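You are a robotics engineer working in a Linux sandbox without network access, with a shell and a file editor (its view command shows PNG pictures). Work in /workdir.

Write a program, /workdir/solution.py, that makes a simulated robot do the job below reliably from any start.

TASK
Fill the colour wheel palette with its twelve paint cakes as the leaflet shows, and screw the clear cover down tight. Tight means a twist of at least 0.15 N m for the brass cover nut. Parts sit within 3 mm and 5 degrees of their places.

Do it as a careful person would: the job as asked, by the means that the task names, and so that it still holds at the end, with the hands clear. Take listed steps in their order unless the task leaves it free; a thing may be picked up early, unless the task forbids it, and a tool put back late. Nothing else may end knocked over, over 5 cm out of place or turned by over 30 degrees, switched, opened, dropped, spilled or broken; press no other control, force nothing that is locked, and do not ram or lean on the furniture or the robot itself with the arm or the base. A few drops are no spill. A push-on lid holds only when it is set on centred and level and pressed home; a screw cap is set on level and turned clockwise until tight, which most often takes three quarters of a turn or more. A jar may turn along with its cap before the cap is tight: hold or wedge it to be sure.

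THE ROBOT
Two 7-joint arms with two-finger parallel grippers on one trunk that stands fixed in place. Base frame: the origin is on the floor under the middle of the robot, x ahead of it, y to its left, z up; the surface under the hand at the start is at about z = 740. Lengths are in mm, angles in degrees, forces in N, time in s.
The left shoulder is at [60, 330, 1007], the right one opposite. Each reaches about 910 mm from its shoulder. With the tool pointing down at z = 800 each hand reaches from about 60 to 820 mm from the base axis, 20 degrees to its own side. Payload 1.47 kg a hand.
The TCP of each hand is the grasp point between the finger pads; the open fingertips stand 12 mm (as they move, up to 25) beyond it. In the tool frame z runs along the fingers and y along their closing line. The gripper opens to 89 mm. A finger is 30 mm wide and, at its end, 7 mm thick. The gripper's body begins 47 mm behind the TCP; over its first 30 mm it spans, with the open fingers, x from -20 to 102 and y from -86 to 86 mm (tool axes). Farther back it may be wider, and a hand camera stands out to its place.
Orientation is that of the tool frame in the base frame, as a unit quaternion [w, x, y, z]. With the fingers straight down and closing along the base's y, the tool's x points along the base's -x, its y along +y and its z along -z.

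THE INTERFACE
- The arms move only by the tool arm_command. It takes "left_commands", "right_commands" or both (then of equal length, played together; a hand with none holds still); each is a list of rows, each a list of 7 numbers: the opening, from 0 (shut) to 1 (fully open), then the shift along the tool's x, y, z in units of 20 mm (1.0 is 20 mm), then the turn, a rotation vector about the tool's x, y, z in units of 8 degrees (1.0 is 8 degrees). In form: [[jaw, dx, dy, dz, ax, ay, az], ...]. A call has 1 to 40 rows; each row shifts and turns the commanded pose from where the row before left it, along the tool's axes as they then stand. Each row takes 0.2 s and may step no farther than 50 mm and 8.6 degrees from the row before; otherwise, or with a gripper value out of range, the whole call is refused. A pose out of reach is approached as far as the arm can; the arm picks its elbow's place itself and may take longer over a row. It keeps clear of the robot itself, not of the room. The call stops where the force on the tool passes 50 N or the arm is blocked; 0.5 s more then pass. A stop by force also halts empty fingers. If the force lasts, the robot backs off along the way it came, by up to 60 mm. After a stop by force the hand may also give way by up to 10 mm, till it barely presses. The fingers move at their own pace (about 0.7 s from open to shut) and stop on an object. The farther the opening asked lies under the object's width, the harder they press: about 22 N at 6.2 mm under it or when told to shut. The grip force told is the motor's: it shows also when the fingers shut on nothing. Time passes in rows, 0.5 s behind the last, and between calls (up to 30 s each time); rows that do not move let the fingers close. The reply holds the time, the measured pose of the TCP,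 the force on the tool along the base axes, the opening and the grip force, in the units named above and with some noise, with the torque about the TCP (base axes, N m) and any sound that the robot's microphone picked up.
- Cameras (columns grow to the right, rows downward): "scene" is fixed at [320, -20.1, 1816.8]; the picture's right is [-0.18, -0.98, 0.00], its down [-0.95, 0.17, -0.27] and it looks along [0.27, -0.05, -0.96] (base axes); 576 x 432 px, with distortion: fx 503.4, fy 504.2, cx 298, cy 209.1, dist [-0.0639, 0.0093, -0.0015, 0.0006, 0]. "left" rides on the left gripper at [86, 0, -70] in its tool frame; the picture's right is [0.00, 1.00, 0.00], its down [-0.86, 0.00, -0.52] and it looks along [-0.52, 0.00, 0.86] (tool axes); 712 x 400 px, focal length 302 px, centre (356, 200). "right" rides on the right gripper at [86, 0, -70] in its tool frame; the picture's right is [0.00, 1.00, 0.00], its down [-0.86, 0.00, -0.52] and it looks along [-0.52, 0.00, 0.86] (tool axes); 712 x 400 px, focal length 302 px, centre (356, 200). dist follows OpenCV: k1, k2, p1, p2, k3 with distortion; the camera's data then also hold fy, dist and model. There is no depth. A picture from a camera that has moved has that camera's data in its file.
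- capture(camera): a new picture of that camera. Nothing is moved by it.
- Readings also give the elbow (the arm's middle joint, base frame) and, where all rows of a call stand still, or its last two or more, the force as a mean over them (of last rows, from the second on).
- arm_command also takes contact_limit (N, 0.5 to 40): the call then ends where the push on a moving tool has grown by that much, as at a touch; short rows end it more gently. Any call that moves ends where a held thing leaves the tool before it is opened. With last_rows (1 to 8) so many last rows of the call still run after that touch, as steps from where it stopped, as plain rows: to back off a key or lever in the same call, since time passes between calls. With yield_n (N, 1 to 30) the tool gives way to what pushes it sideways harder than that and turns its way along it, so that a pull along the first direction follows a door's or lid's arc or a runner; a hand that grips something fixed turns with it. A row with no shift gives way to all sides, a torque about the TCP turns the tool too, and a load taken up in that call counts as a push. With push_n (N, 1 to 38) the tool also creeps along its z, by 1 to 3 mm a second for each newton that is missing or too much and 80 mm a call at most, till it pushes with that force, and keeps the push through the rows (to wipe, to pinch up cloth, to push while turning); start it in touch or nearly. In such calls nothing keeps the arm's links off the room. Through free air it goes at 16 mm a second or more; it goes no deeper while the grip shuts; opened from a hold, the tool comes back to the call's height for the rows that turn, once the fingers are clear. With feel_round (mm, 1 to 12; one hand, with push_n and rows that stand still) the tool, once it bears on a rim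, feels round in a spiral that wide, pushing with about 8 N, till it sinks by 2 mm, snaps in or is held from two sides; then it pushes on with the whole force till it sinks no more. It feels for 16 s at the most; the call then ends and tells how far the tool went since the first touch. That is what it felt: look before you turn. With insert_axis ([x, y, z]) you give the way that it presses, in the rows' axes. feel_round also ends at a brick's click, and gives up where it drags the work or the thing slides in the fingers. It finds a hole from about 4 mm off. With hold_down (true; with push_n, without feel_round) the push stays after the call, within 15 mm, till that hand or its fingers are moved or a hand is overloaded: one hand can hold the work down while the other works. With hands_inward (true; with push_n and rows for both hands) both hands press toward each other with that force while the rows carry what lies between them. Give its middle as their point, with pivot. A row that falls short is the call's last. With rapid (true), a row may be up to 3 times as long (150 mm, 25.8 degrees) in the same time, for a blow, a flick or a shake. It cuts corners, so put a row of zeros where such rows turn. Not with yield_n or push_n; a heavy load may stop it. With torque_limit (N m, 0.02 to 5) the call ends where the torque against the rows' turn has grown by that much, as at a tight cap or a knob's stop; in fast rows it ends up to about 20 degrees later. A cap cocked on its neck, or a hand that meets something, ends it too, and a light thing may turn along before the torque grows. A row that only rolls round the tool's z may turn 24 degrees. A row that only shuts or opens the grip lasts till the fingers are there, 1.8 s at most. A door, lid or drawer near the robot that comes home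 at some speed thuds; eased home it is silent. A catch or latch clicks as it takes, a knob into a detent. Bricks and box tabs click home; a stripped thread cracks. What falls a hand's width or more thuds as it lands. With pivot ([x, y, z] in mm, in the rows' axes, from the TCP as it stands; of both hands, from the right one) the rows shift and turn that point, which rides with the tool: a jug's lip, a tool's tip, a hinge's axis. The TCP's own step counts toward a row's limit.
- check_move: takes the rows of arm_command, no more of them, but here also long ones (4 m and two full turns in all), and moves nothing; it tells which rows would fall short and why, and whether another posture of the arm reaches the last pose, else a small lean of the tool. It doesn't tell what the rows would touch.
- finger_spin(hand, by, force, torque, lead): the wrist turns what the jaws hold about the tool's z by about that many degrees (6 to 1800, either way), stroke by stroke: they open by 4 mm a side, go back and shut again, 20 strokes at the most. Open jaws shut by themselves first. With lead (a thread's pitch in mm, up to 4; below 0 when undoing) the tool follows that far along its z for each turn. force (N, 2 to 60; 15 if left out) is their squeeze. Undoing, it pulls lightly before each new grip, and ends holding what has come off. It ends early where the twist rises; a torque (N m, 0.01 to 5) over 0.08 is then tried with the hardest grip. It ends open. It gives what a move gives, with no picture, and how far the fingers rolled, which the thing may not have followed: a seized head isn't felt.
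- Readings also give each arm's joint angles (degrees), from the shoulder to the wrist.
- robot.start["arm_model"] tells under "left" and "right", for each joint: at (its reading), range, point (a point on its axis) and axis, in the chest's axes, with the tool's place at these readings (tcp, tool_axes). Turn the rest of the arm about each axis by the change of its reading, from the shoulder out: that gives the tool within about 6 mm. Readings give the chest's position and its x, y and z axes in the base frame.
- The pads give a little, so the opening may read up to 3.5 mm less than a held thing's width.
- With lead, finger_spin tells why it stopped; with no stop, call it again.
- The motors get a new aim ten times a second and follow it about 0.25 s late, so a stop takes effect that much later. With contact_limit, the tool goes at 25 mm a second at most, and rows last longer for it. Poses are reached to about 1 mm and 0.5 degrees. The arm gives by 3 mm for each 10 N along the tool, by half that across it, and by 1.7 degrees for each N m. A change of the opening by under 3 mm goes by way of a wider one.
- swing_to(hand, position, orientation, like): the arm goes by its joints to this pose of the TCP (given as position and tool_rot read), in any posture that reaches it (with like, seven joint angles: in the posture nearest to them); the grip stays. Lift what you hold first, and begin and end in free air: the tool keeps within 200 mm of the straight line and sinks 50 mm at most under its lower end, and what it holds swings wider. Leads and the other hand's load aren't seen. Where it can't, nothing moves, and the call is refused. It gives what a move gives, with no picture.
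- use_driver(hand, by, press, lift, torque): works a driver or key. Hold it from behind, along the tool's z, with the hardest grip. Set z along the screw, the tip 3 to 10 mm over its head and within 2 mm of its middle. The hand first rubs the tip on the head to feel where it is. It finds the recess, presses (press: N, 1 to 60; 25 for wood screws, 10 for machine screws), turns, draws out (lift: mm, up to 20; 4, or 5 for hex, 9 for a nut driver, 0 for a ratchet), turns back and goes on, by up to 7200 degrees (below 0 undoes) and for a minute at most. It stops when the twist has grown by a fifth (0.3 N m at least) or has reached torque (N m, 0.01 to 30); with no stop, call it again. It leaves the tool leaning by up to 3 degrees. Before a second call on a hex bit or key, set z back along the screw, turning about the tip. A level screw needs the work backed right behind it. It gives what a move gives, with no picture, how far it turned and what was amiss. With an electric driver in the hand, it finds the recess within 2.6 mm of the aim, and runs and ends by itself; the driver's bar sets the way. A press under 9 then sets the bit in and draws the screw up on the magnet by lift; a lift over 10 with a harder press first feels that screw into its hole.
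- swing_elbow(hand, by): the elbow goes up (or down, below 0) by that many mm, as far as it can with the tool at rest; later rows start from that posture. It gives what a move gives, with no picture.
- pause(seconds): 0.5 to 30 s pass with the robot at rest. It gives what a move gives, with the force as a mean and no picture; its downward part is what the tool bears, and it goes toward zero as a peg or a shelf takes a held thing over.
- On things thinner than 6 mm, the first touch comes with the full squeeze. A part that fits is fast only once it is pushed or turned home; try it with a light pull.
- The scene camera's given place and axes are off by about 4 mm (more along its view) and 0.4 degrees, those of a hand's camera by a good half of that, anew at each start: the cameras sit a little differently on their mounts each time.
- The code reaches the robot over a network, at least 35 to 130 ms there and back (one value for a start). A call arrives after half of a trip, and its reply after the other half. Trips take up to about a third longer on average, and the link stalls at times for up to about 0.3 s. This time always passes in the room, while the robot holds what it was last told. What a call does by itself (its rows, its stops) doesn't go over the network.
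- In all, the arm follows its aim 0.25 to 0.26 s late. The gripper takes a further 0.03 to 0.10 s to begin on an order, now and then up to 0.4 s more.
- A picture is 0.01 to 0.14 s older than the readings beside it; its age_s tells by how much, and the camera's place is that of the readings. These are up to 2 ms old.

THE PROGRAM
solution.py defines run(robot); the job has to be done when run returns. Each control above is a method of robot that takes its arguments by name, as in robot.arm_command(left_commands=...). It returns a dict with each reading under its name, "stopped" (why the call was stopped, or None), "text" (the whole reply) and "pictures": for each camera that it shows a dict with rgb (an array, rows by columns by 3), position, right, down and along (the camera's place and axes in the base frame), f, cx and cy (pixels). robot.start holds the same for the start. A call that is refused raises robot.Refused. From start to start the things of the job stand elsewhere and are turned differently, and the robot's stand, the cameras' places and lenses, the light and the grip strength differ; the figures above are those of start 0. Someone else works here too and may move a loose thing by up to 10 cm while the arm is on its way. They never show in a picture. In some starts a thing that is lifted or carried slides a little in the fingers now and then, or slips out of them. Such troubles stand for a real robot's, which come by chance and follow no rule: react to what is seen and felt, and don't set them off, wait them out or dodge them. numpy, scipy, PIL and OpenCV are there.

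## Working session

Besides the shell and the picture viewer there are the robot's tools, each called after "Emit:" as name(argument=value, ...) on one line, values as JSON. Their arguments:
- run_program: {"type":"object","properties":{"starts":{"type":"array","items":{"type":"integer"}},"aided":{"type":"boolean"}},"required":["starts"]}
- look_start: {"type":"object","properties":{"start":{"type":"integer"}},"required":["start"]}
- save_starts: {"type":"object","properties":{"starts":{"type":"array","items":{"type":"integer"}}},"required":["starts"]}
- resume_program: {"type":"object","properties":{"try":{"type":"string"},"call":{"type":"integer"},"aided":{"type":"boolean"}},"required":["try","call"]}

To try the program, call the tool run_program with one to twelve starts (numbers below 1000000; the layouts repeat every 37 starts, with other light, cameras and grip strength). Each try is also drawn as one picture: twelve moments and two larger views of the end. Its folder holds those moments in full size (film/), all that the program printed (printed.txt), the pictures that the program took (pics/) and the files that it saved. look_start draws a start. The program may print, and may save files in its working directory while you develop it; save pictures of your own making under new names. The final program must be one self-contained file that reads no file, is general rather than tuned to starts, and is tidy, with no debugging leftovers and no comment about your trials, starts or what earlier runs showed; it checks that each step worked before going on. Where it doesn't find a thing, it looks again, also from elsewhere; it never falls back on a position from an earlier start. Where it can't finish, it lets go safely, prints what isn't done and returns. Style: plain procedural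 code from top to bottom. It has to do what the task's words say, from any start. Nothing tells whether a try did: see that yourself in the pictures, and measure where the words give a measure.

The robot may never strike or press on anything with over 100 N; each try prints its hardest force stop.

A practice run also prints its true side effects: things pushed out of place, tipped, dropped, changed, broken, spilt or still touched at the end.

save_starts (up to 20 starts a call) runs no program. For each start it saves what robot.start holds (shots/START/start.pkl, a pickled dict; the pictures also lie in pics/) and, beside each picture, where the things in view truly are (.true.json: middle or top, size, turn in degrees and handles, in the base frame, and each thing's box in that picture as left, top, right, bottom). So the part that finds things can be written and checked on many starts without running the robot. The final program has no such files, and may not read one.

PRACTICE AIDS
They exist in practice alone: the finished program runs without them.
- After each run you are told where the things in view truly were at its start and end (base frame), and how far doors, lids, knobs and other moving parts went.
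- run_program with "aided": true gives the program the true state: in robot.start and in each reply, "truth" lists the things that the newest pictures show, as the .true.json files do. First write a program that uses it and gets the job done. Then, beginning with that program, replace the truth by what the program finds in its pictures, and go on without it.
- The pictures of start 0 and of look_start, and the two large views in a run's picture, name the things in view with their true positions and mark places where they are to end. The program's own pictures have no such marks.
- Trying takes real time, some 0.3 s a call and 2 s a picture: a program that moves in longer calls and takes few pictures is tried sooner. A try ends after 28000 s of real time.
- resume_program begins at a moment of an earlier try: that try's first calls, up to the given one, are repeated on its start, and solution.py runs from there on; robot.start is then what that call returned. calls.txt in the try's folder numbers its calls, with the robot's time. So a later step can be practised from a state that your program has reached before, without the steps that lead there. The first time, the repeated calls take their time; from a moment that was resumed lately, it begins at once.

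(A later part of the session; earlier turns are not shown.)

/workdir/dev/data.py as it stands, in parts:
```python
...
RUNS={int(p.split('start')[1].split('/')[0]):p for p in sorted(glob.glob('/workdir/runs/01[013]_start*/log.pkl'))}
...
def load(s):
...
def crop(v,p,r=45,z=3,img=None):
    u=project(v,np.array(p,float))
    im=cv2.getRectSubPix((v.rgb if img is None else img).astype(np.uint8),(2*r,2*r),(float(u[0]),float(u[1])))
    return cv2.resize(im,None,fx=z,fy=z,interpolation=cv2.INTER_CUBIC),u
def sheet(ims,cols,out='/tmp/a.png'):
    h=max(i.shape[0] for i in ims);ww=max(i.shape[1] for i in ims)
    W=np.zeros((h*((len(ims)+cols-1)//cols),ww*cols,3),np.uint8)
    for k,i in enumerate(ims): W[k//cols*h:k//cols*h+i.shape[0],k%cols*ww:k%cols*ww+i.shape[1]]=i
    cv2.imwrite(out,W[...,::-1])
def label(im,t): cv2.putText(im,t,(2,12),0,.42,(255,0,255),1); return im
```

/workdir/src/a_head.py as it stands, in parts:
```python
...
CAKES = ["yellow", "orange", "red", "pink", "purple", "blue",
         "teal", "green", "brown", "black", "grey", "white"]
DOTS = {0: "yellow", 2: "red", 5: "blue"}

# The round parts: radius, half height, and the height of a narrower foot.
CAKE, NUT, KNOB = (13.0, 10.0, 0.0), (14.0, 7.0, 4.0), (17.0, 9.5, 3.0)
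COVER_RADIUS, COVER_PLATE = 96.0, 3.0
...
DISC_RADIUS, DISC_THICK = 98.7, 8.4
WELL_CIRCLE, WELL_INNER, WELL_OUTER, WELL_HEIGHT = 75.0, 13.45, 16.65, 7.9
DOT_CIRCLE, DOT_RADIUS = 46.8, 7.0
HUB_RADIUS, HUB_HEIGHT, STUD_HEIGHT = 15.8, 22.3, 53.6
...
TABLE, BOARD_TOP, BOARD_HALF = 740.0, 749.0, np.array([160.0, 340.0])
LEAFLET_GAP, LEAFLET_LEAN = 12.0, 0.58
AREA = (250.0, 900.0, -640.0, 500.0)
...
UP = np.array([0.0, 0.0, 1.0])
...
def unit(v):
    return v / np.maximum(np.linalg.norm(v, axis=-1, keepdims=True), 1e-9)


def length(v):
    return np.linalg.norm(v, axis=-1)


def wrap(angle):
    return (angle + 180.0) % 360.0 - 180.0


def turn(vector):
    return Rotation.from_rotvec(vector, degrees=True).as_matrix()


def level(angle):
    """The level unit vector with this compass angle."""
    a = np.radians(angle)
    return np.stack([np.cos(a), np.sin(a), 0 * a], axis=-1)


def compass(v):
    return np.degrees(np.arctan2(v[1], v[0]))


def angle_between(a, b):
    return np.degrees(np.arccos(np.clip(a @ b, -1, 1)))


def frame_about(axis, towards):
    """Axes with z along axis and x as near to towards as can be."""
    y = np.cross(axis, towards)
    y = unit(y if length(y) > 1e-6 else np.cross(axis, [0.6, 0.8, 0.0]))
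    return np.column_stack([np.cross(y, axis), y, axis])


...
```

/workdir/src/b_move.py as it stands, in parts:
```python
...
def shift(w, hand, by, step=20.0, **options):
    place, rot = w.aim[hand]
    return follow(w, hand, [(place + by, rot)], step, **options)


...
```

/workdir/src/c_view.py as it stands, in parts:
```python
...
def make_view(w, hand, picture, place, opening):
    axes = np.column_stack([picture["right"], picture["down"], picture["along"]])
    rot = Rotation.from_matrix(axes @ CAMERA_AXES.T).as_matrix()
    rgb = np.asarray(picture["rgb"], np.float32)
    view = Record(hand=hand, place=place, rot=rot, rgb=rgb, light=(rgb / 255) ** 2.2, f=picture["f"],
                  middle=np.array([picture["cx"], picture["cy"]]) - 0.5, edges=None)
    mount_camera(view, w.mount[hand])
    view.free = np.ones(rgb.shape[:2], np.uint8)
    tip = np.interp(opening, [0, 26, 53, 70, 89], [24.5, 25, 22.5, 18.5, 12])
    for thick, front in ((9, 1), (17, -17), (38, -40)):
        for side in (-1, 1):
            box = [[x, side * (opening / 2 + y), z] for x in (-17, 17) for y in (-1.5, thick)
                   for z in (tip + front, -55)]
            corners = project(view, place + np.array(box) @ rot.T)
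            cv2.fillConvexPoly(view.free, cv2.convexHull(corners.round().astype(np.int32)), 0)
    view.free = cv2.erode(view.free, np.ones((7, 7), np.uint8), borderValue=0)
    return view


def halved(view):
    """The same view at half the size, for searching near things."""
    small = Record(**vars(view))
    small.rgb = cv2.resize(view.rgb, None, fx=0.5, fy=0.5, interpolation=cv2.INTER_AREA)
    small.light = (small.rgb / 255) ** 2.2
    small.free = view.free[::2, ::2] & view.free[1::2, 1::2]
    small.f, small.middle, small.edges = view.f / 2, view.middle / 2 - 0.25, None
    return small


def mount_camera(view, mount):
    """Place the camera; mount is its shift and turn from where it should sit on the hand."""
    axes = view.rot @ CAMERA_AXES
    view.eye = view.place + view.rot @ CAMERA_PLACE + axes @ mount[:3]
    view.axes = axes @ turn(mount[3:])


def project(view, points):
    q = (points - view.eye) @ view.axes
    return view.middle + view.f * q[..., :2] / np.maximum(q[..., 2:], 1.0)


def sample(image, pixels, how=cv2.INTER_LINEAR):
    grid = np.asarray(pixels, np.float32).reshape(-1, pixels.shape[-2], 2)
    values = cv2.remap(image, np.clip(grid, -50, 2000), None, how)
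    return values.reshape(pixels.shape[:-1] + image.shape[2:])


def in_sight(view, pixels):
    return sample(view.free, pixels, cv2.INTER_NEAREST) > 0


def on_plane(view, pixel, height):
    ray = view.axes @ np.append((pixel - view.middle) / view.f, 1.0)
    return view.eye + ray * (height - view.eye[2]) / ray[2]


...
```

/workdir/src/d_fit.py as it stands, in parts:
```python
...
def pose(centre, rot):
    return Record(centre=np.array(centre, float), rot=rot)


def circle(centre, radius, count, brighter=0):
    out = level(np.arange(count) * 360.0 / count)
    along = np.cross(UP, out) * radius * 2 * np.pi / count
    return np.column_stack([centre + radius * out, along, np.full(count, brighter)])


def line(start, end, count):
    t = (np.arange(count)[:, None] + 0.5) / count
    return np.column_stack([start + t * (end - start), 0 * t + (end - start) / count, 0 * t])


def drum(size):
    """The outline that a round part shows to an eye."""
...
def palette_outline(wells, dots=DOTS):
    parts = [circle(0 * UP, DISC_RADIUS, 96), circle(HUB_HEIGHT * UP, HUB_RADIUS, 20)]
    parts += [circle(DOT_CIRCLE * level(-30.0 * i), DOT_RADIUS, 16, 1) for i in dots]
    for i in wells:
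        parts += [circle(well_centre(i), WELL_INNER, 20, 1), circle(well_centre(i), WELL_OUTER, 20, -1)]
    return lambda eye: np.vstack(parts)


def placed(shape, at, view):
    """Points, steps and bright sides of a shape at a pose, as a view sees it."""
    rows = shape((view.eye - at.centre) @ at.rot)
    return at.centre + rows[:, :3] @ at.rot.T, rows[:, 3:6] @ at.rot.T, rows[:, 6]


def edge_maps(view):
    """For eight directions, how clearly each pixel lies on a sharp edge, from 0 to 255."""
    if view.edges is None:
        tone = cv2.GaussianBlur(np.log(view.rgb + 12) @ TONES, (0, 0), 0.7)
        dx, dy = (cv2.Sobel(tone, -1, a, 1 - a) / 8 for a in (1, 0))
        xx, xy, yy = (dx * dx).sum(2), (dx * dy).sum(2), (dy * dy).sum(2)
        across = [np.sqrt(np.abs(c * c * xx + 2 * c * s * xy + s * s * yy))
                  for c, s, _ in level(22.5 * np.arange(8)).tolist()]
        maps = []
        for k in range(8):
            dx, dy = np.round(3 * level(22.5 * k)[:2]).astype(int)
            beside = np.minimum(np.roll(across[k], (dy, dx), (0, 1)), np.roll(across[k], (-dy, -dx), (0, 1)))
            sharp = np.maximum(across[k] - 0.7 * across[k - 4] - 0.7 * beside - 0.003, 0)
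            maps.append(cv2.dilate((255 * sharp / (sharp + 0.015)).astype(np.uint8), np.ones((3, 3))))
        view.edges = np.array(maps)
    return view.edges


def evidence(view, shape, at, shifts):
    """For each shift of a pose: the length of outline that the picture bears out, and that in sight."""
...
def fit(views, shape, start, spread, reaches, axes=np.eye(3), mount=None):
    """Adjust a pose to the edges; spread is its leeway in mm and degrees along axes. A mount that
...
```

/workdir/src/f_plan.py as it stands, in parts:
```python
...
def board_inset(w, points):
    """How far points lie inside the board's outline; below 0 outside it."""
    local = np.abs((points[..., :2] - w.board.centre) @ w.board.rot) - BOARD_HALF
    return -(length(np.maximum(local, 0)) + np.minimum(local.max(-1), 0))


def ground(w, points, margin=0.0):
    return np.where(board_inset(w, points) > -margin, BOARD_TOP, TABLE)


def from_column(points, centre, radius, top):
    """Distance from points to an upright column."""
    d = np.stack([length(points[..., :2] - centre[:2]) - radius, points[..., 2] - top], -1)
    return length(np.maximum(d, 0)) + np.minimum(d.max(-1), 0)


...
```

View /tmp/a.png

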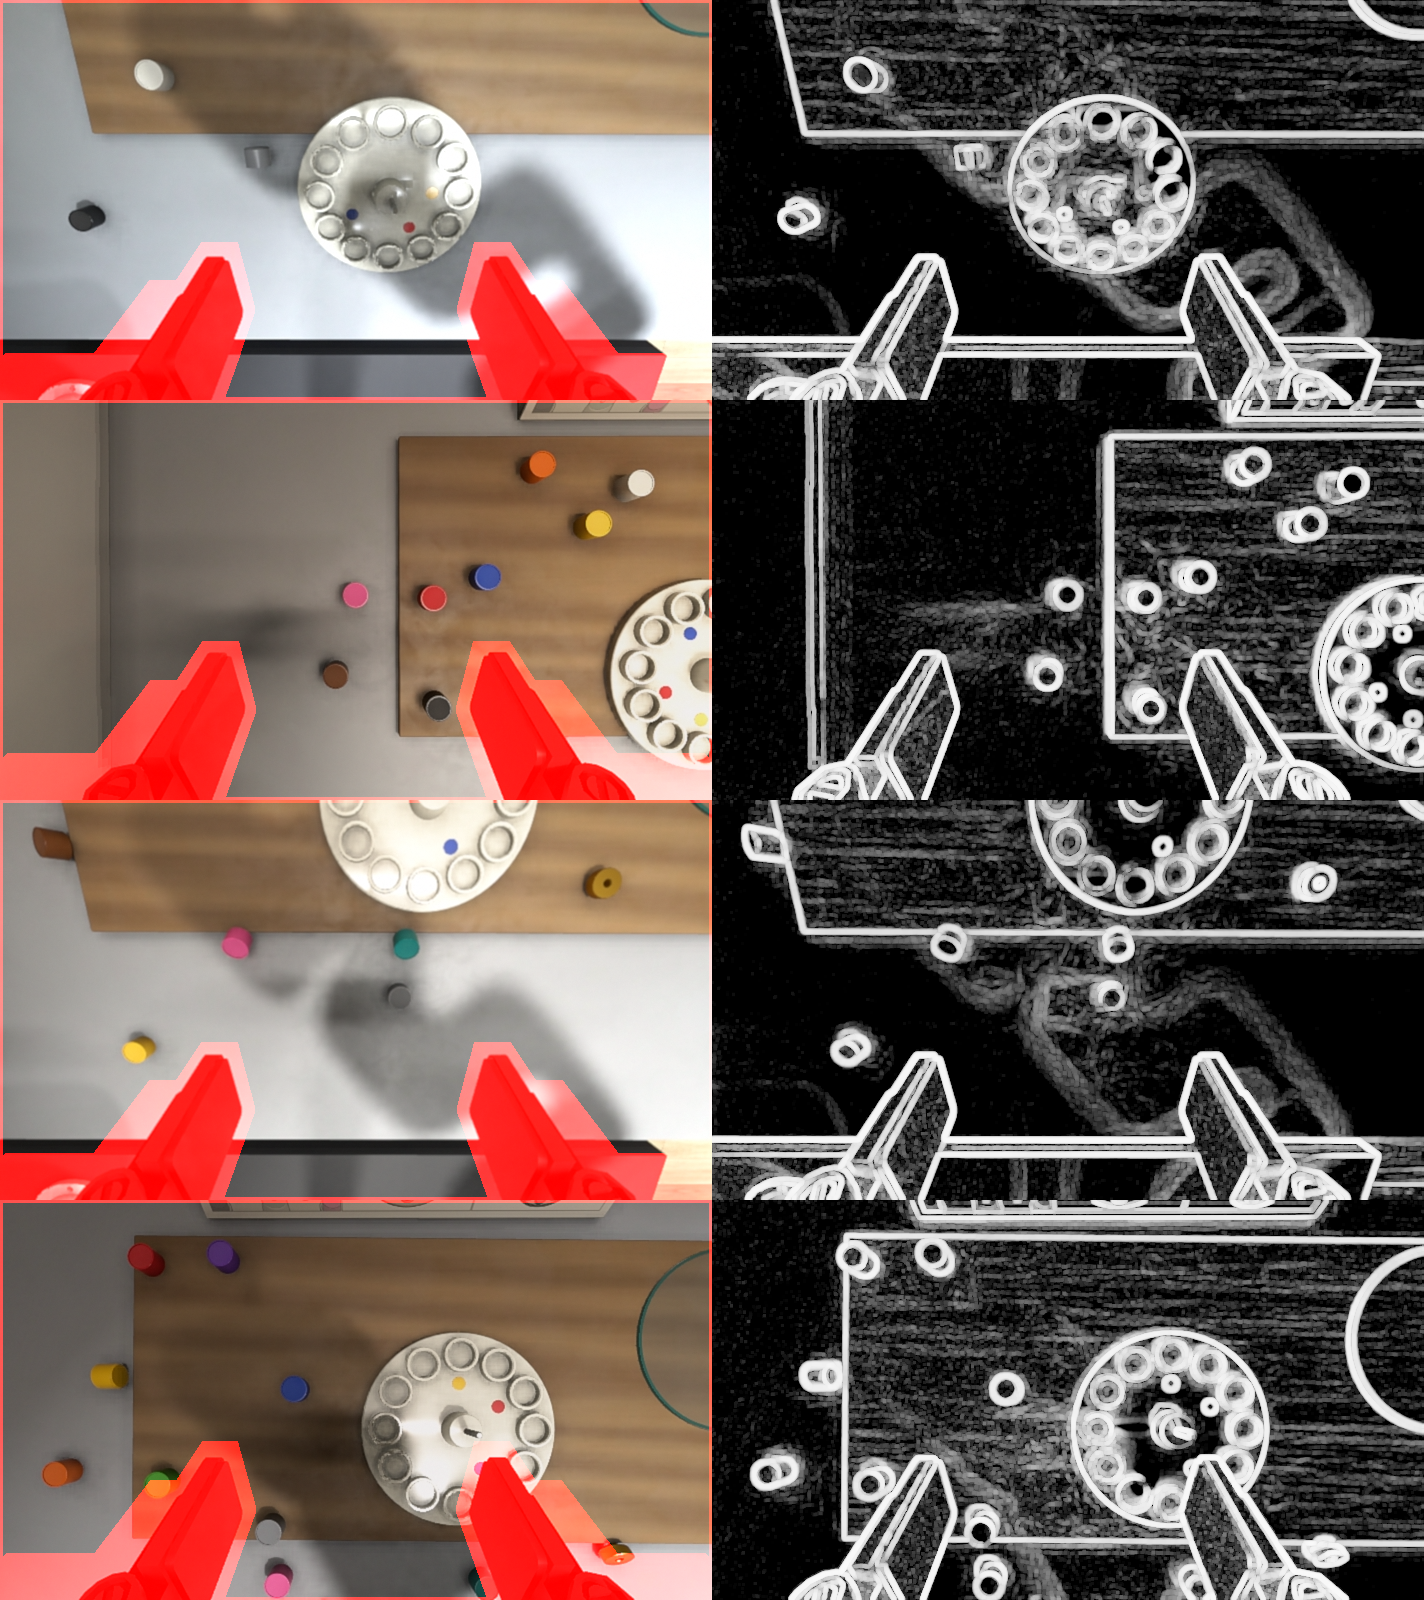

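```bash
cd /workdir; python - <<'E'
s=open('/workdir/src/d_fit.py').read()
a=s.index("        maps = []\n"); b=s.index("        view.edges = np.array(maps)")
s=s[:a]+'''        maps = []
        for k in range(8):
            near, far = ([np.roll(across[k], np.round(r * side * level(22.5 * k)[1::-1]).astype(int), (0, 1))
                          for side in (-1, 1)] for r in (1.1, 3.0))
            sharp = np.maximum(across[k] - 0.7 * across[k - 4] - 0.7 * np.minimum(*far) - 0.003, 0)
            crest = (255 * sharp / (sharp + 0.015) * (across[k] >= np.maximum(*near))).astype(np.uint8)
            wide = cv2.dilate(crest, np.ones((3, 3)))
            maps.append(crest // 5 + wide // 2 + (cv2.dilate(wide, np.ones((3, 3))) * 0.3).astype(np.uint8))
'''+s[b:]
open('/workdir/src/d_fit.py','w').write(s)
s=open('/workdir/src/c_view.py').read()
a=s.index("    for thick, front in"); b=s.index("    view.free = cv2.erode")
s=s[:a]+'''    for side in (-1, 1):
        finger = [[x, side * (opening / 2 + y), tip + z] for x in (-16, 16)
                  for y, z in ((-1, -1), (8, -1), (-1, -70), (13, -30), (32, -70))]
        hide(view, place + np.array(finger) @ rot.T)
'''+s[b:]
s=s.replace('''def halved(''','''def hide(view, points):
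    """Mark the part of a view that lies behind these points as out of sight."""
    corners = np.clip(project(view, points), -3000, 3000).round().astype(np.int32)
    view.free = cv2.fillConvexPoly(view.free.copy(), cv2.convexHull(corners), 0)


def halved(''')
open('/workdir/src/c_view.py','w').write(s)
E
cat > src/e_find.py <<'E'
# ---------------------------------------------------------------- finding things

def grid(x_from, x_to, y_from, y_to, step):
    x, y = np.meshgrid(np.arange(x_from, x_to + 0.01, step), np.arange(y_from, y_to + 0.01, step), indexing="ij")
    return np.stack([x, y, 0 * x], axis=-1)


def around(reach, step):
    return grid(-reach, reach, -reach, reach, step)


def score_map(views, shape, at, shifts, doubt, slack=1):
    """How well the views bear out a shape at each shift. doubt is a length of outline that
    counts as missing anyhow; slack is the number of cells by which the views may disagree."""
    found, seen = 0.0, doubt
    for view in views:
        parts = [evidence(view, shape, at, part) for part in
                 np.array_split(shifts.reshape(-1, 3), shifts.size // 9000 + 1)]
        f, s = (np.concatenate(part).reshape(shifts.shape[:2]) for part in zip(*parts))
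        found, seen = found + ndimage.maximum_filter(f, slack), seen + ndimage.maximum_filter(s, slack)
    return found / seen


def best_shift(views, shape, at, shifts, doubt, slack=1):
    scores = score_map(views, shape, at, shifts, doubt, slack)
    best = pose(at.centre + shifts.reshape(-1, 3)[scores.argmax()], at.rot)
    best.score = scores.max()
    return best


def colours_at(view, points):
    """Linear colours at points, and which of them are in sight."""
    pixels = project(view, points)
    return sample(view.light, pixels), in_sight(view, pixels)


def find_board(w, views):
    """The board is the wooden oblong on the grey table."""
    cells = grid(250, 950, -700, 550, 5.0) + BOARD_TOP * UP
    total, count = 0.0, 0.0
    for view in views:
        colour, seen = colours_at(view, cells)
        warmth = np.log((colour[..., 0] + 0.003) / (colour[..., 2] + 0.003))
        total, count = total + np.clip(warmth, -0.3, 1.4) * seen, count + seen
    wood = total / np.maximum(count, 1)
    wood = (wood - np.mean(np.percentile(wood[count > 0], [20, 85]))) * (count > 0)
    inside = ndimage.uniform_filter(wood, (BOARD_HALF * 2 / 5).astype(int), mode="constant")
    start = pose(cells.reshape(-1, 3)[inside.argmax()], np.eye(3))
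    corners = np.array([[1, 1, 0], [-1, 1, 0], [-1, -1, 0], [1, -1, 0]]) * np.append(BOARD_HALF, 0)
    sides = np.vstack([line(corners[k - 1], corners[k], 80) for k in range(4)])
    board = fit(views, lambda eye: sides, start, [20, 20, 0.01, 0.01, 0.01, 3], (14, 10, 6, 3))
    if inside.max() < 0.15 or board.support < 0.1:
        return False
    w.board = board
    w.leaflet_foot = board.centre[0] + BOARD_HALF[0] + LEAFLET_GAP
    return True


def palette_rest(w, centre):
    """The pose in which the palette rests here: flat, or tipped from the board's edge to the table."""
    inset = board_inset(w, centre)
    if inset > 0 or inset < -DISC_RADIUS:
        return pose([*centre[:2], ground(w, centre) + DISC_THICK], np.eye(3))
    slope = (BOARD_TOP - TABLE) / (DISC_RADIUS - inset)
    tip = turn(np.degrees(slope) * np.cross(UP, off_board(w, centre)))
    return pose([*centre[:2], TABLE + slope * DISC_RADIUS + DISC_THICK], tip)


def find_palette(w, views, area):
    """Rim and hub give the palette's place, the wells and the coloured dots its turn."""
    rim = np.vstack([circle(0 * UP, DISC_RADIUS, 64), circle(HUB_HEIGHT * UP, HUB_RADIUS, 12)])
    cells = grid(*area, 4.0)
    scores = score_map(views, lambda eye: rim, pose((BOARD_TOP + DISC_THICK - 2) * UP, np.eye(3)), cells, 500, 2)
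    peaks = np.flatnonzero(scores == ndimage.maximum_filter(scores, 9))
    empty = [i for i, name in enumerate(CAKES) if name not in w.seated]
    shape, found = palette_outline(empty, ()), []
    for peak in peaks[np.argsort(-scores.flat[peaks])[:4]]:
        rest = palette_rest(w, cells.reshape(-1, 3)[peak])
        rest = best_shift(views, lambda eye: rim, rest, around(8, 2.0), 500, 2)
        rings = palette_outline(range(12), ())
        found.append(max((best_shift(views, rings, pose(rest.centre, rest.rot @ turn(a * UP)), around(4, 2.0), 1500, 2)
                          for a in np.arange(0, 30, 1.5)), key=lambda p: p.score))
    best = max(found, key=lambda p: p.score)
    spots = DOT_CIRCLE * level(-30.0 * np.arange(12))[:, None] + circle(0 * UP, 3.5, 6)[:, :3]
    tints = []
    for view in views:
        colour, seen = colours_at(view, best.centre + spots @ best.rot.T)
        if seen.all(1).sum() >= 7:
            tint = np.where(seen.all(1)[:, None], np.log(colour.mean(1) + 0.01), np.nan)
            tint -= np.nanmedian(tint, 0)
            tints.append(np.nan_to_num(tint - tint.mean(1, keepdims=True)))
    if best.score < 0.2 or not tints:
        return None
    tints = np.mean(tints, 0)
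    match = np.array([[tints[(k + i) % 12] @ unit(tint_of(ALBEDO[name])) for i, name in DOTS.items()]
                      for k in range(12)])
    k = np.clip(match, -0.5, 0.5).sum(1).argmax()
    if np.sort(match[k])[1] < 0.15:
        return None
    best.rot = best.rot @ turn(-30.0 * k * UP)
    return fit(views, palette_outline(empty), best, [4, 4, 2, 1.5, 1.5, 3], (4, 3, 2))


def tint_of(colour):
    tint = np.log(np.asarray(colour) + 0.02)
    return tint - tint.mean(-1, keepdims=True)


def cover_outline(eye):
    return np.vstack([drum(KNOB)(eye), circle((COVER_PLATE - KNOB[1]) * UP, COVER_RADIUS, 72)])


def find_cover(w, views, area):
    """The clear cover shows by its green rim and knob."""
    cells = grid(*area, 4.0)
    scores = score_map(views, cover_outline, pose([*cells.mean((0, 1))[:2], BOARD_TOP + KNOB[1]], np.eye(3)),
                       cells - cells.mean((0, 1)), 500, 2)
    scores[length(cells[..., :2] - w.palette.centre[:2]) < 40] = 0
    centre = cells.reshape(-1, 3)[scores.argmax()]
    best = best_shift(views, cover_outline, pose(centre + (ground(w, centre) + KNOB[1]) * UP, np.eye(3)),
                      around(8, 2.0), 500, 2)
    return fit(views, cover_outline, best, [4, 4, 1, 1, 1, 0.01], (4, 3, 2)) if best.score > 0.25 else None


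E
python - <<'E'
s=open('/workdir/src/f_plan.py').read()
s=s.replace('''    local = np.abs((points[..., :2] - w.board.centre) @ w.board.rot) - BOARD_HALF
    return -(length(np.maximum(local, 0)) + np.minimum(local.max(-1), 0))
''','''    local = np.abs((points - w.board.centre)[..., :2] @ w.board.rot[:2, :2]) - BOARD_HALF
    return -(length(np.maximum(local, 0)) + np.minimum(local.max(-1), 0))


def off_board(w, point):
    """The level direction that leads from the board across its nearest edge."""
    return unit(board_inset(w, point - np.eye(3)) - board_inset(w, point + np.eye(3)))
''')
open('/workdir/src/f_plan.py','w').write(s)
s=open('/workdir/src/a_head.py').read()
s=s.replace('''DOTS = {0: "yellow", 2: "red", 5: "blue"}
''','''DOTS = {0: "yellow", 2: "red", 5: "blue"}
ALBEDO = {"yellow": (0.9, 0.6, 0.03), "red": (0.7, 0.02, 0.02), "blue": (0.03, 0.08, 0.6)}
''')
open('/workdir/src/a_head.py','w').write(s)
E
cat > /tmp/x.py <<'E'
exec(open('/workdir/dev/data.py').read())
for s in RUNS:
    w,V,T=load(s); S=V[:8]; t=time.time()
    ok=find_board(w,S)
    p=find_palette(w,S,(300,800,-450,200)); w.palette=p; t1=time.time()
    c=find_cover(w,S,(350,800,-620,-100))
    tp=T['palette']
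    print(s,ok,(w.board.centre-T['board']['centre'])[:2] if 'board' in T else w.board.centre,round(compass(w.board.rot[:,0]),1),round(w.board.support,2),'| pal',p.centre+22.6*p.rot[:,2]-tp['centre'],round(wrap(compass(p.rot[:,0])-tp['yaw']-90),1),round(angle_between(p.rot[:,2],UP),1),tp['tilt'],round(p.support,2),'| cov',c.centre-T['cover']['centre'],round(c.support,2),round(t1-t,1),round(time.time()-t1,1))
    C=[v for v in V if v.tag=='calib' and v.hand=='right']
    m=w.mount['right']
    p=fit(C,palette_outline(range(12)),p,[5,5,3,2,2,3],(9,7,5,3,2,1.5,1.5),mount=m)
    print('     ',p.centre+22.6*p.rot[:,2]-tp['centre'],round(wrap(compass(p.rot[:,0])-tp['yaw']-90),1),round(angle_between(p.rot[:,2],UP),1),round(p.support,2),m)
E
python /tmp/x.py
```

```text
1 True [-0.11  0.46] -0.1 0.62 | pal [-0.1   0.53  1.29] 0.2 3.4 3 0.51 | cov [-0.91  0.85  1.79] 0.7 4.7 1.6
      [0.19 0.06 0.21] 0.5 3.5 0.72 [-0.41 -0.39  1.5   0.09  0.05 -0.35]
25 True [-1.72  3.51] -0.1 0.41 | pal [-0.3   0.03 -5.39] -0.2 2.1 0 0.49 | cov [ 0.77  2.16 -2.36] 0.68 3.6 1.5
      [-0.03  0.22  0.02] -0.1 0.2 0.79 [-0.51 -0.48 -7.44 -0.01  0.09  0.12]
11 True [-0.45 -0.05] -0.1 0.69 | pal [-0.67  0.32  0.97] 0.1 0.4 0 0.6 | cov [-1.05  0.74  1.88] 0.67 3.5 1.6
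      [-0.27 -0.18 -0.32] 0.4 0.1 0.8 [-0.49  0.59  1.49  0.2   0.17 -0.46]
14 True [-0.64  1.35] -0.4 0.65 | pal [-0.89  0.71  1.67] -0.3 0.2 0 0.68 | cov [-0.37  1.61  0.37] 0.73 4.2 1.8
      [0.34 0.08 0.08] -0.3 0.1 0.78 [-0.05 -0.47  1.07  0.2   0.09  0.02]
18 True [-0.71  1.66] 0.2 0.37 | pal [-0.82  1.27 -0.86] 0.3 0.2 0 0.52 | cov [0.51 1.53 0.26] 0.53 4.5 1.6
      [-0.14  0.22 -0.05] 0.2 0.0 0.8 [ 1.58  0.88 -1.2   0.26 -0.1   0.25]
29 True [ 1.51 -0.67] 0.1 0.42 | pal [ 1.35 -1.56 -1.11] 0.0 3.8 4 0.66 | cov [ 1.8  -0.8   1.07] 0.79 3.9 1.7
      [ 0.19  0.1  -0.3 ] -0.3 3.5 0.75 [ 0.12  1.71 -0.07  0.01 -0.37  0.25]
30 True [-1.07  2.28] -0.2 0.64 | pal [-1.54  1.32  3.15] -0.1 0.8 0 0.65 | cov [-1.78  2.09  0.3 ] 0.57 4.0 1.5
      [-0.07  0.21 -0.11] -0.6 0.1 0.79 [ 1.09 -0.95  2.25  0.14 -0.09  0.42]
33 True [-0.39  2.21] -0.4 0.33 | pal [ 1.82 -1.83  2.15] -0.0 0.4 0 0.46 | cov [-1.4   1.37 -1.76] 0.67 3.8 1.6
      [-0.31 -0.05 -0.18] 0.1 0.1 0.8 [ 0.87 -0.34 -3.46  0.19 -0.02 -0.09]
4 True [-0.42  0.81] 0.2 0.42 | pal [-0.06  1.11 -0.59] 0.2 0.3 0 0.74 | cov [ 1.59  2.21 -0.38] 0.57 3.9 1.5
      [ 0.18  0.09 -0.33] 0.6 0.3 0.78 [-0.23  0.58 -0.79  0.2   0.29 -0.23]
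8 True [-0.27  2.38] -0.0 0.59 | pal [-0.58  1.21  2.62] -0.4 0.3 0 0.51 | cov [-0.26  1.43  0.59] 0.75 3.6 1.6
      [ 0.04  0.13 -0.07] -0.4 0.1 0.76 [ 1.25 -0.54  2.14  0.13 -0.01 -0.01]
9 True [1.43 2.24] 0.0 0.5 | pal [ 1.67  1.88 -1.92] -0.3 0.0 0 0.78 | cov [ 1.96  3.04 -1.21] 0.78 3.5 1.5
      [ 0.01  0.14 -0.33] -0.6 0.1 0.78 [ 2.6   1.48 -1.67 -0.07 -0.19  0.22]
```

```bash
cd /workdir; cat >> src/e_find.py <<'E'
def closed_spots(view):
    """Places in a view that edges surround at about a cake's radius, with how fully they do."""
    edges, ring = edge_maps(view) * view.free, 0.0
    for k in range(16):
        ray = np.zeros((39, 39), np.uint8)
        ends = np.round(19 + np.outer([7, 19], level(22.5 * k)[:2])).astype(int).tolist()
        ring = ring + cv2.dilate(edges[k % 8], cv2.line(ray, ends[0], ends[1], 1)) / (16 * 255)
    ring = cv2.GaussianBlur(ring, (0, 0), 2.5)
    rows, columns = np.nonzero((ring == ndimage.maximum_filter(ring, 21)) & (ring > 0.38))
    return [(ring[r, c], on_plane(view, np.array([c, r]), BOARD_TOP + 10)) for r, c in zip(rows, columns)]


def resting(w, size, centre, axis):
    """The pose of a round part that rests here with this axis."""
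    radius, half, _ = size
    drop = half * abs(axis[2]) + radius * length(axis[:2])
    lowest = centre + (axis * np.sign(axis[2]) * [1, 1, 0] * 6 if 0.2 < abs(axis[2]) < 0.97 else 0)
    return pose([*centre[:2], floor(w, lowest) + drop], frame_about(axis, level(0)))


def fit_drum(w, views, size, near, reach):
    """The round part near a place: upright, leaning on an edge or lying on its side."""
    shape, shifts = drum(size), around(reach, 2.0)
    by_edge = abs(board_inset(w, near)) < 30 or length(near[:2] - w.palette.centre[:2]) < DISC_RADIUS + 30
    tries = [(0, 0)] + [(90, a) for a in range(0, 180, 15)] + [(32, a) for a in range(0, 360, 30)]
    tries += [(60, a) for a in range(0, 360, 30) if by_edge]
    found = []
    for tilt, direction in tries:
        axis = turn(tilt * level(direction + 90)) @ UP
        at = best_shift(views, shape, resting(w, size, near, axis), shifts, 25, 2)
        if floor(w, at.centre) != floor(w, near):
            at = best_shift(views, shape, resting(w, size, at.centre, axis), around(4, 2.0), 25, 2)
        at.score -= {0: 0.0, 90: 0.02, 32: 0.03 if by_edge else 0.1, 60: 0.07}[tilt]
        found.append(at)
    return max(found, key=lambda at: at.score)


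E
python - <<'E'
s=open('/workdir/src/f_plan.py').read()
s=s.replace('''def from_column(''','''def floor(w, point):
    """Height of what a thing would rest on at this point."""
    out = length(point[:2] - w.palette.centre[:2])
    if out > DISC_RADIUS:
        return float(ground(w, point))
    return w.palette.centre[2] + (WELL_HEIGHT / 2 if out > WELL_CIRCLE - WELL_OUTER else 0.0)


def from_column(''')
open('/workdir/src/f_plan.py','w').write(s)
E
cat >> dev/data.py <<'E'
def ready(s):
    import os
    w,V,T=load(s); f=f'/tmp/ready{s}.pkl'
    if not os.path.exists(f):
        S=V[:8]; find_board(w,S); p=find_palette(w,S,(300,800,-450,200)); w.palette=p
        w.things['cover']=find_cover(w,S,(350,800,-620,-100))
        C=[v for v in V if v.tag=='calib' and v.hand=='right']
        w.palette=fit(C,palette_outline(range(12)),p,[5,5,3,2,2,3],(9,7,5,3,2,1.5,1.5),mount=w.mount['right'])
        pickle.dump(w,open(f,'wb'))
    w=pickle.load(open(f,'rb'))
    for v in V: mount_camera(v,w.mount[v.hand])
    return w,V,T
def draw(v,shape,at,r=45,z=2,t=''):
    im,u=crop(v,at.centre,r,z)
    for p in project(v,placed(shape,at,v)[0]):
        cv2.circle(im,tuple(((p-u+r)*z-.5).round().astype(int).tolist()),1,(0,255,255),-1)
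    return label(im,t)
E
cat > /tmp/x.py <<'E'
exec(open('/workdir/dev/data.py').read())
for s in RUNS:
    w,V,T=ready(s); S=V[:8]; t=time.time()
    spots=sorted([x for v in S for x in closed_spots(v)],key=lambda x:-x[0])
    C=[]
    for sc,p in spots:
        if not(AREA[0]<p[0]<AREA[1] and AREA[2]<p[1]<AREA[3]): continue
        if length(p[:2]-w.palette.centre[:2])<DISC_RADIUS+5 or length(p[:2]-w.things['cover'].centre[:2])<30: continue
        if all(length(p-q)>16 for _,q in C): C.append((sc,p))
    names=[n for n in T if n in CAKES+['nut']]
    P=np.array([T[n]['centre'] for n in names])
    out=[];fal=[]
    for sc,p in C:
        vs=[v for v in S if in_sight(v,project(v,p+circle(0*UP,14,6)[:,:3])[None]).mean()>.6]
        if not vs: continue
        vs=sorted(vs,key=lambda v:length(v.eye-p))[:3]
        at=fit_drum(w,vs,CAKE,p,10)
        d=length(P[:,:2]-at.centre[:2]);k=d.argmin()
        if d[k]<12: out.append((names[k],round(sc,2),round(at.score,2),round(d[k],1),round(angle_between(at.rot[:,2],UP)),T[names[k]]['tilt'],len(vs)))
        else: fal.append((round(float(at.score),2),round(float(sc),2),int(p[0]),int(d[k])))
    print(s,round(time.time()-t,1),len(C),'missing',set(names)-{o[0] for o in out},'min',min(o[1] for o in out),np.sort([o[2] for o in out])[:3],'maxd',max(o[3] for o in out),[o[:1]+tuple(map(float,o[2:])) for o in out if abs(o[4]-o[5])>15],'\n    false',sorted(fal)[::-1][:4])
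E
python /tmp/x.py
```

```text
1 24.2 129 missing set() min 0.55 [0.32 0.36 0.6 ] maxd 9.9 [('grey', 0.36000001430511475, 8.3, 32.0, 90.0, 3.0)] 
    false [(0.57, 0.89, 833, 114), (0.5, 0.83, 818, 107), (0.49, 0.82, 806, 60), (0.49, 0.79, 865, 235)]
25 22.4 132 missing set() min 0.78 [0.36 0.43 0.46] maxd 7.7 [('nut', 0.4300000071525574, 7.7, 90.0, 0.0, 3.0), ('teal', 0.46000000834465027, 7.5, 32.0, 0.0, 3.0)] 
    false [(0.52, 0.9, 825, 75), (0.52, 0.84, 827, 205), (0.52, 0.81, 859, 252), (0.51, 0.83, 823, 194)]
11 18.3 124 missing set() min 0.52 [0.29 0.33 0.42] maxd 8.0 [('grey', 0.33000001311302185, 6.1, 90.0, 0.0, 3.0), ('grey', 0.28999999165534973, 6.2, 90.0, 0.0, 3.0)] 
    false [(0.53, 0.88, 832, 177), (0.48, 0.89, 817, 113), (0.48, 0.82, 815, 104), (0.47, 0.83, 832, 112)]
14 21.3 138 missing set() min 0.56 [0.24 0.3  0.32] maxd 10.2 [('nut', 0.6299999952316284, 2.7, 0.0, 39.0, 2.0), ('orange', 0.3199999928474426, 7.1, 32.0, 0.0, 3.0), ('pink', 0.30000001192092896, 10.2, 32.0, 0.0, 3.0), ('pink', 0.23999999463558197, 9.7, 90.0, 0.0, 3.0), ('grey', 0.44999998807907104, 3.7, 32.0, 0.0, 3.0), ('teal', 0.47999998927116394, 7.3, 32.0, 0.0, 3.0)] 
    false [(0.53, 0.82, 866, 367), (0.51, 0.9, 828, 98), (0.51, 0.83, 815, 336), (0.48, 0.86, 832, 202)]
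18 18.9 138 missing set() min 0.74 [0.34 0.6  0.66] maxd 4.8 [('grey', 0.3400000035762787, 4.8, 32.0, 90.0, 3.0)] 
    false [(0.57, 0.87, 827, 327), (0.56, 0.86, 861, 362), (0.54, 0.93, 825, 129), (0.53, 0.87, 844, 213)]
29 18.5 133 missing set() min 0.84 [0.53 0.55 0.65] maxd 4.5 [] 
    false [(0.5, 0.9, 826, 81), (0.49, 0.82, 827, 124), (0.48, 0.79, 859, 165), (0.47, 0.83, 816, 96)]
30 20.1 143 missing set() min 0.63 [0.38 0.49 0.58] maxd 7.7 [('nut', 0.5799999833106995, 3.7, 0.0, 40.0, 2.0), ('brown', 0.3799999952316284, 7.7, 90.0, 0.0, 3.0)] 
    false [(0.52, 0.85, 831, 225), (0.52, 0.8, 809, 210), (0.51, 0.86, 852, 158), (0.51, 0.82, 863, 263)]
33 25.8 167 missing set() min 0.84 [0.46 0.65 0.69] maxd 5.2 [('red', 0.46000000834465027, 5.2, 32.0, 0.0, 3.0)] 
    false [(0.58, 0.93, 836, 85), (0.53, 0.9, 820, 111), (0.53, 0.87, 834, 115), (0.53, 0.86, 833, 99)]
4 18.6 112 missing set() min 0.5 [0.38 0.61 0.63] maxd 7.2 [('teal', 0.3799999952316284, 7.2, 32.0, 90.0, 3.0)] 
    false [(0.47, 0.86, 895, 82), (0.45, 0.78, 898, 45), (0.44, 0.61, 282, 123), (0.42, 0.78, 897, 56)]
8 28.5 134 missing set() min 0.81 [0.35 0.57 0.62] maxd 7.5 [('brown', 0.3499999940395355, 7.5, 32.0, 0.0, 3.0)] 
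    false [(0.55, 0.93, 825, 120), (0.55, 0.83, 860, 205), (0.53, 0.85, 826, 161), (0.51, 0.85, 810, 160)]
9 29.0 158 missing set() min 0.4 [0.29 0.34 0.46] maxd 9.7 [('purple', 0.46000000834465027, 9.4, 32.0, 0.0, 3.0), ('teal', 0.28999999165534973, 9.7, 32.0, 0.0, 2.0), ('red', 0.3400000035762787, 6.4, 32.0, 0.0, 3.0)] 
    false [(0.56, 0.89, 853, 152), (0.56, 0.85, 869, 280), (0.56, 0.83, 815, 228), (0.54, 0.87, 849, 154)]
```

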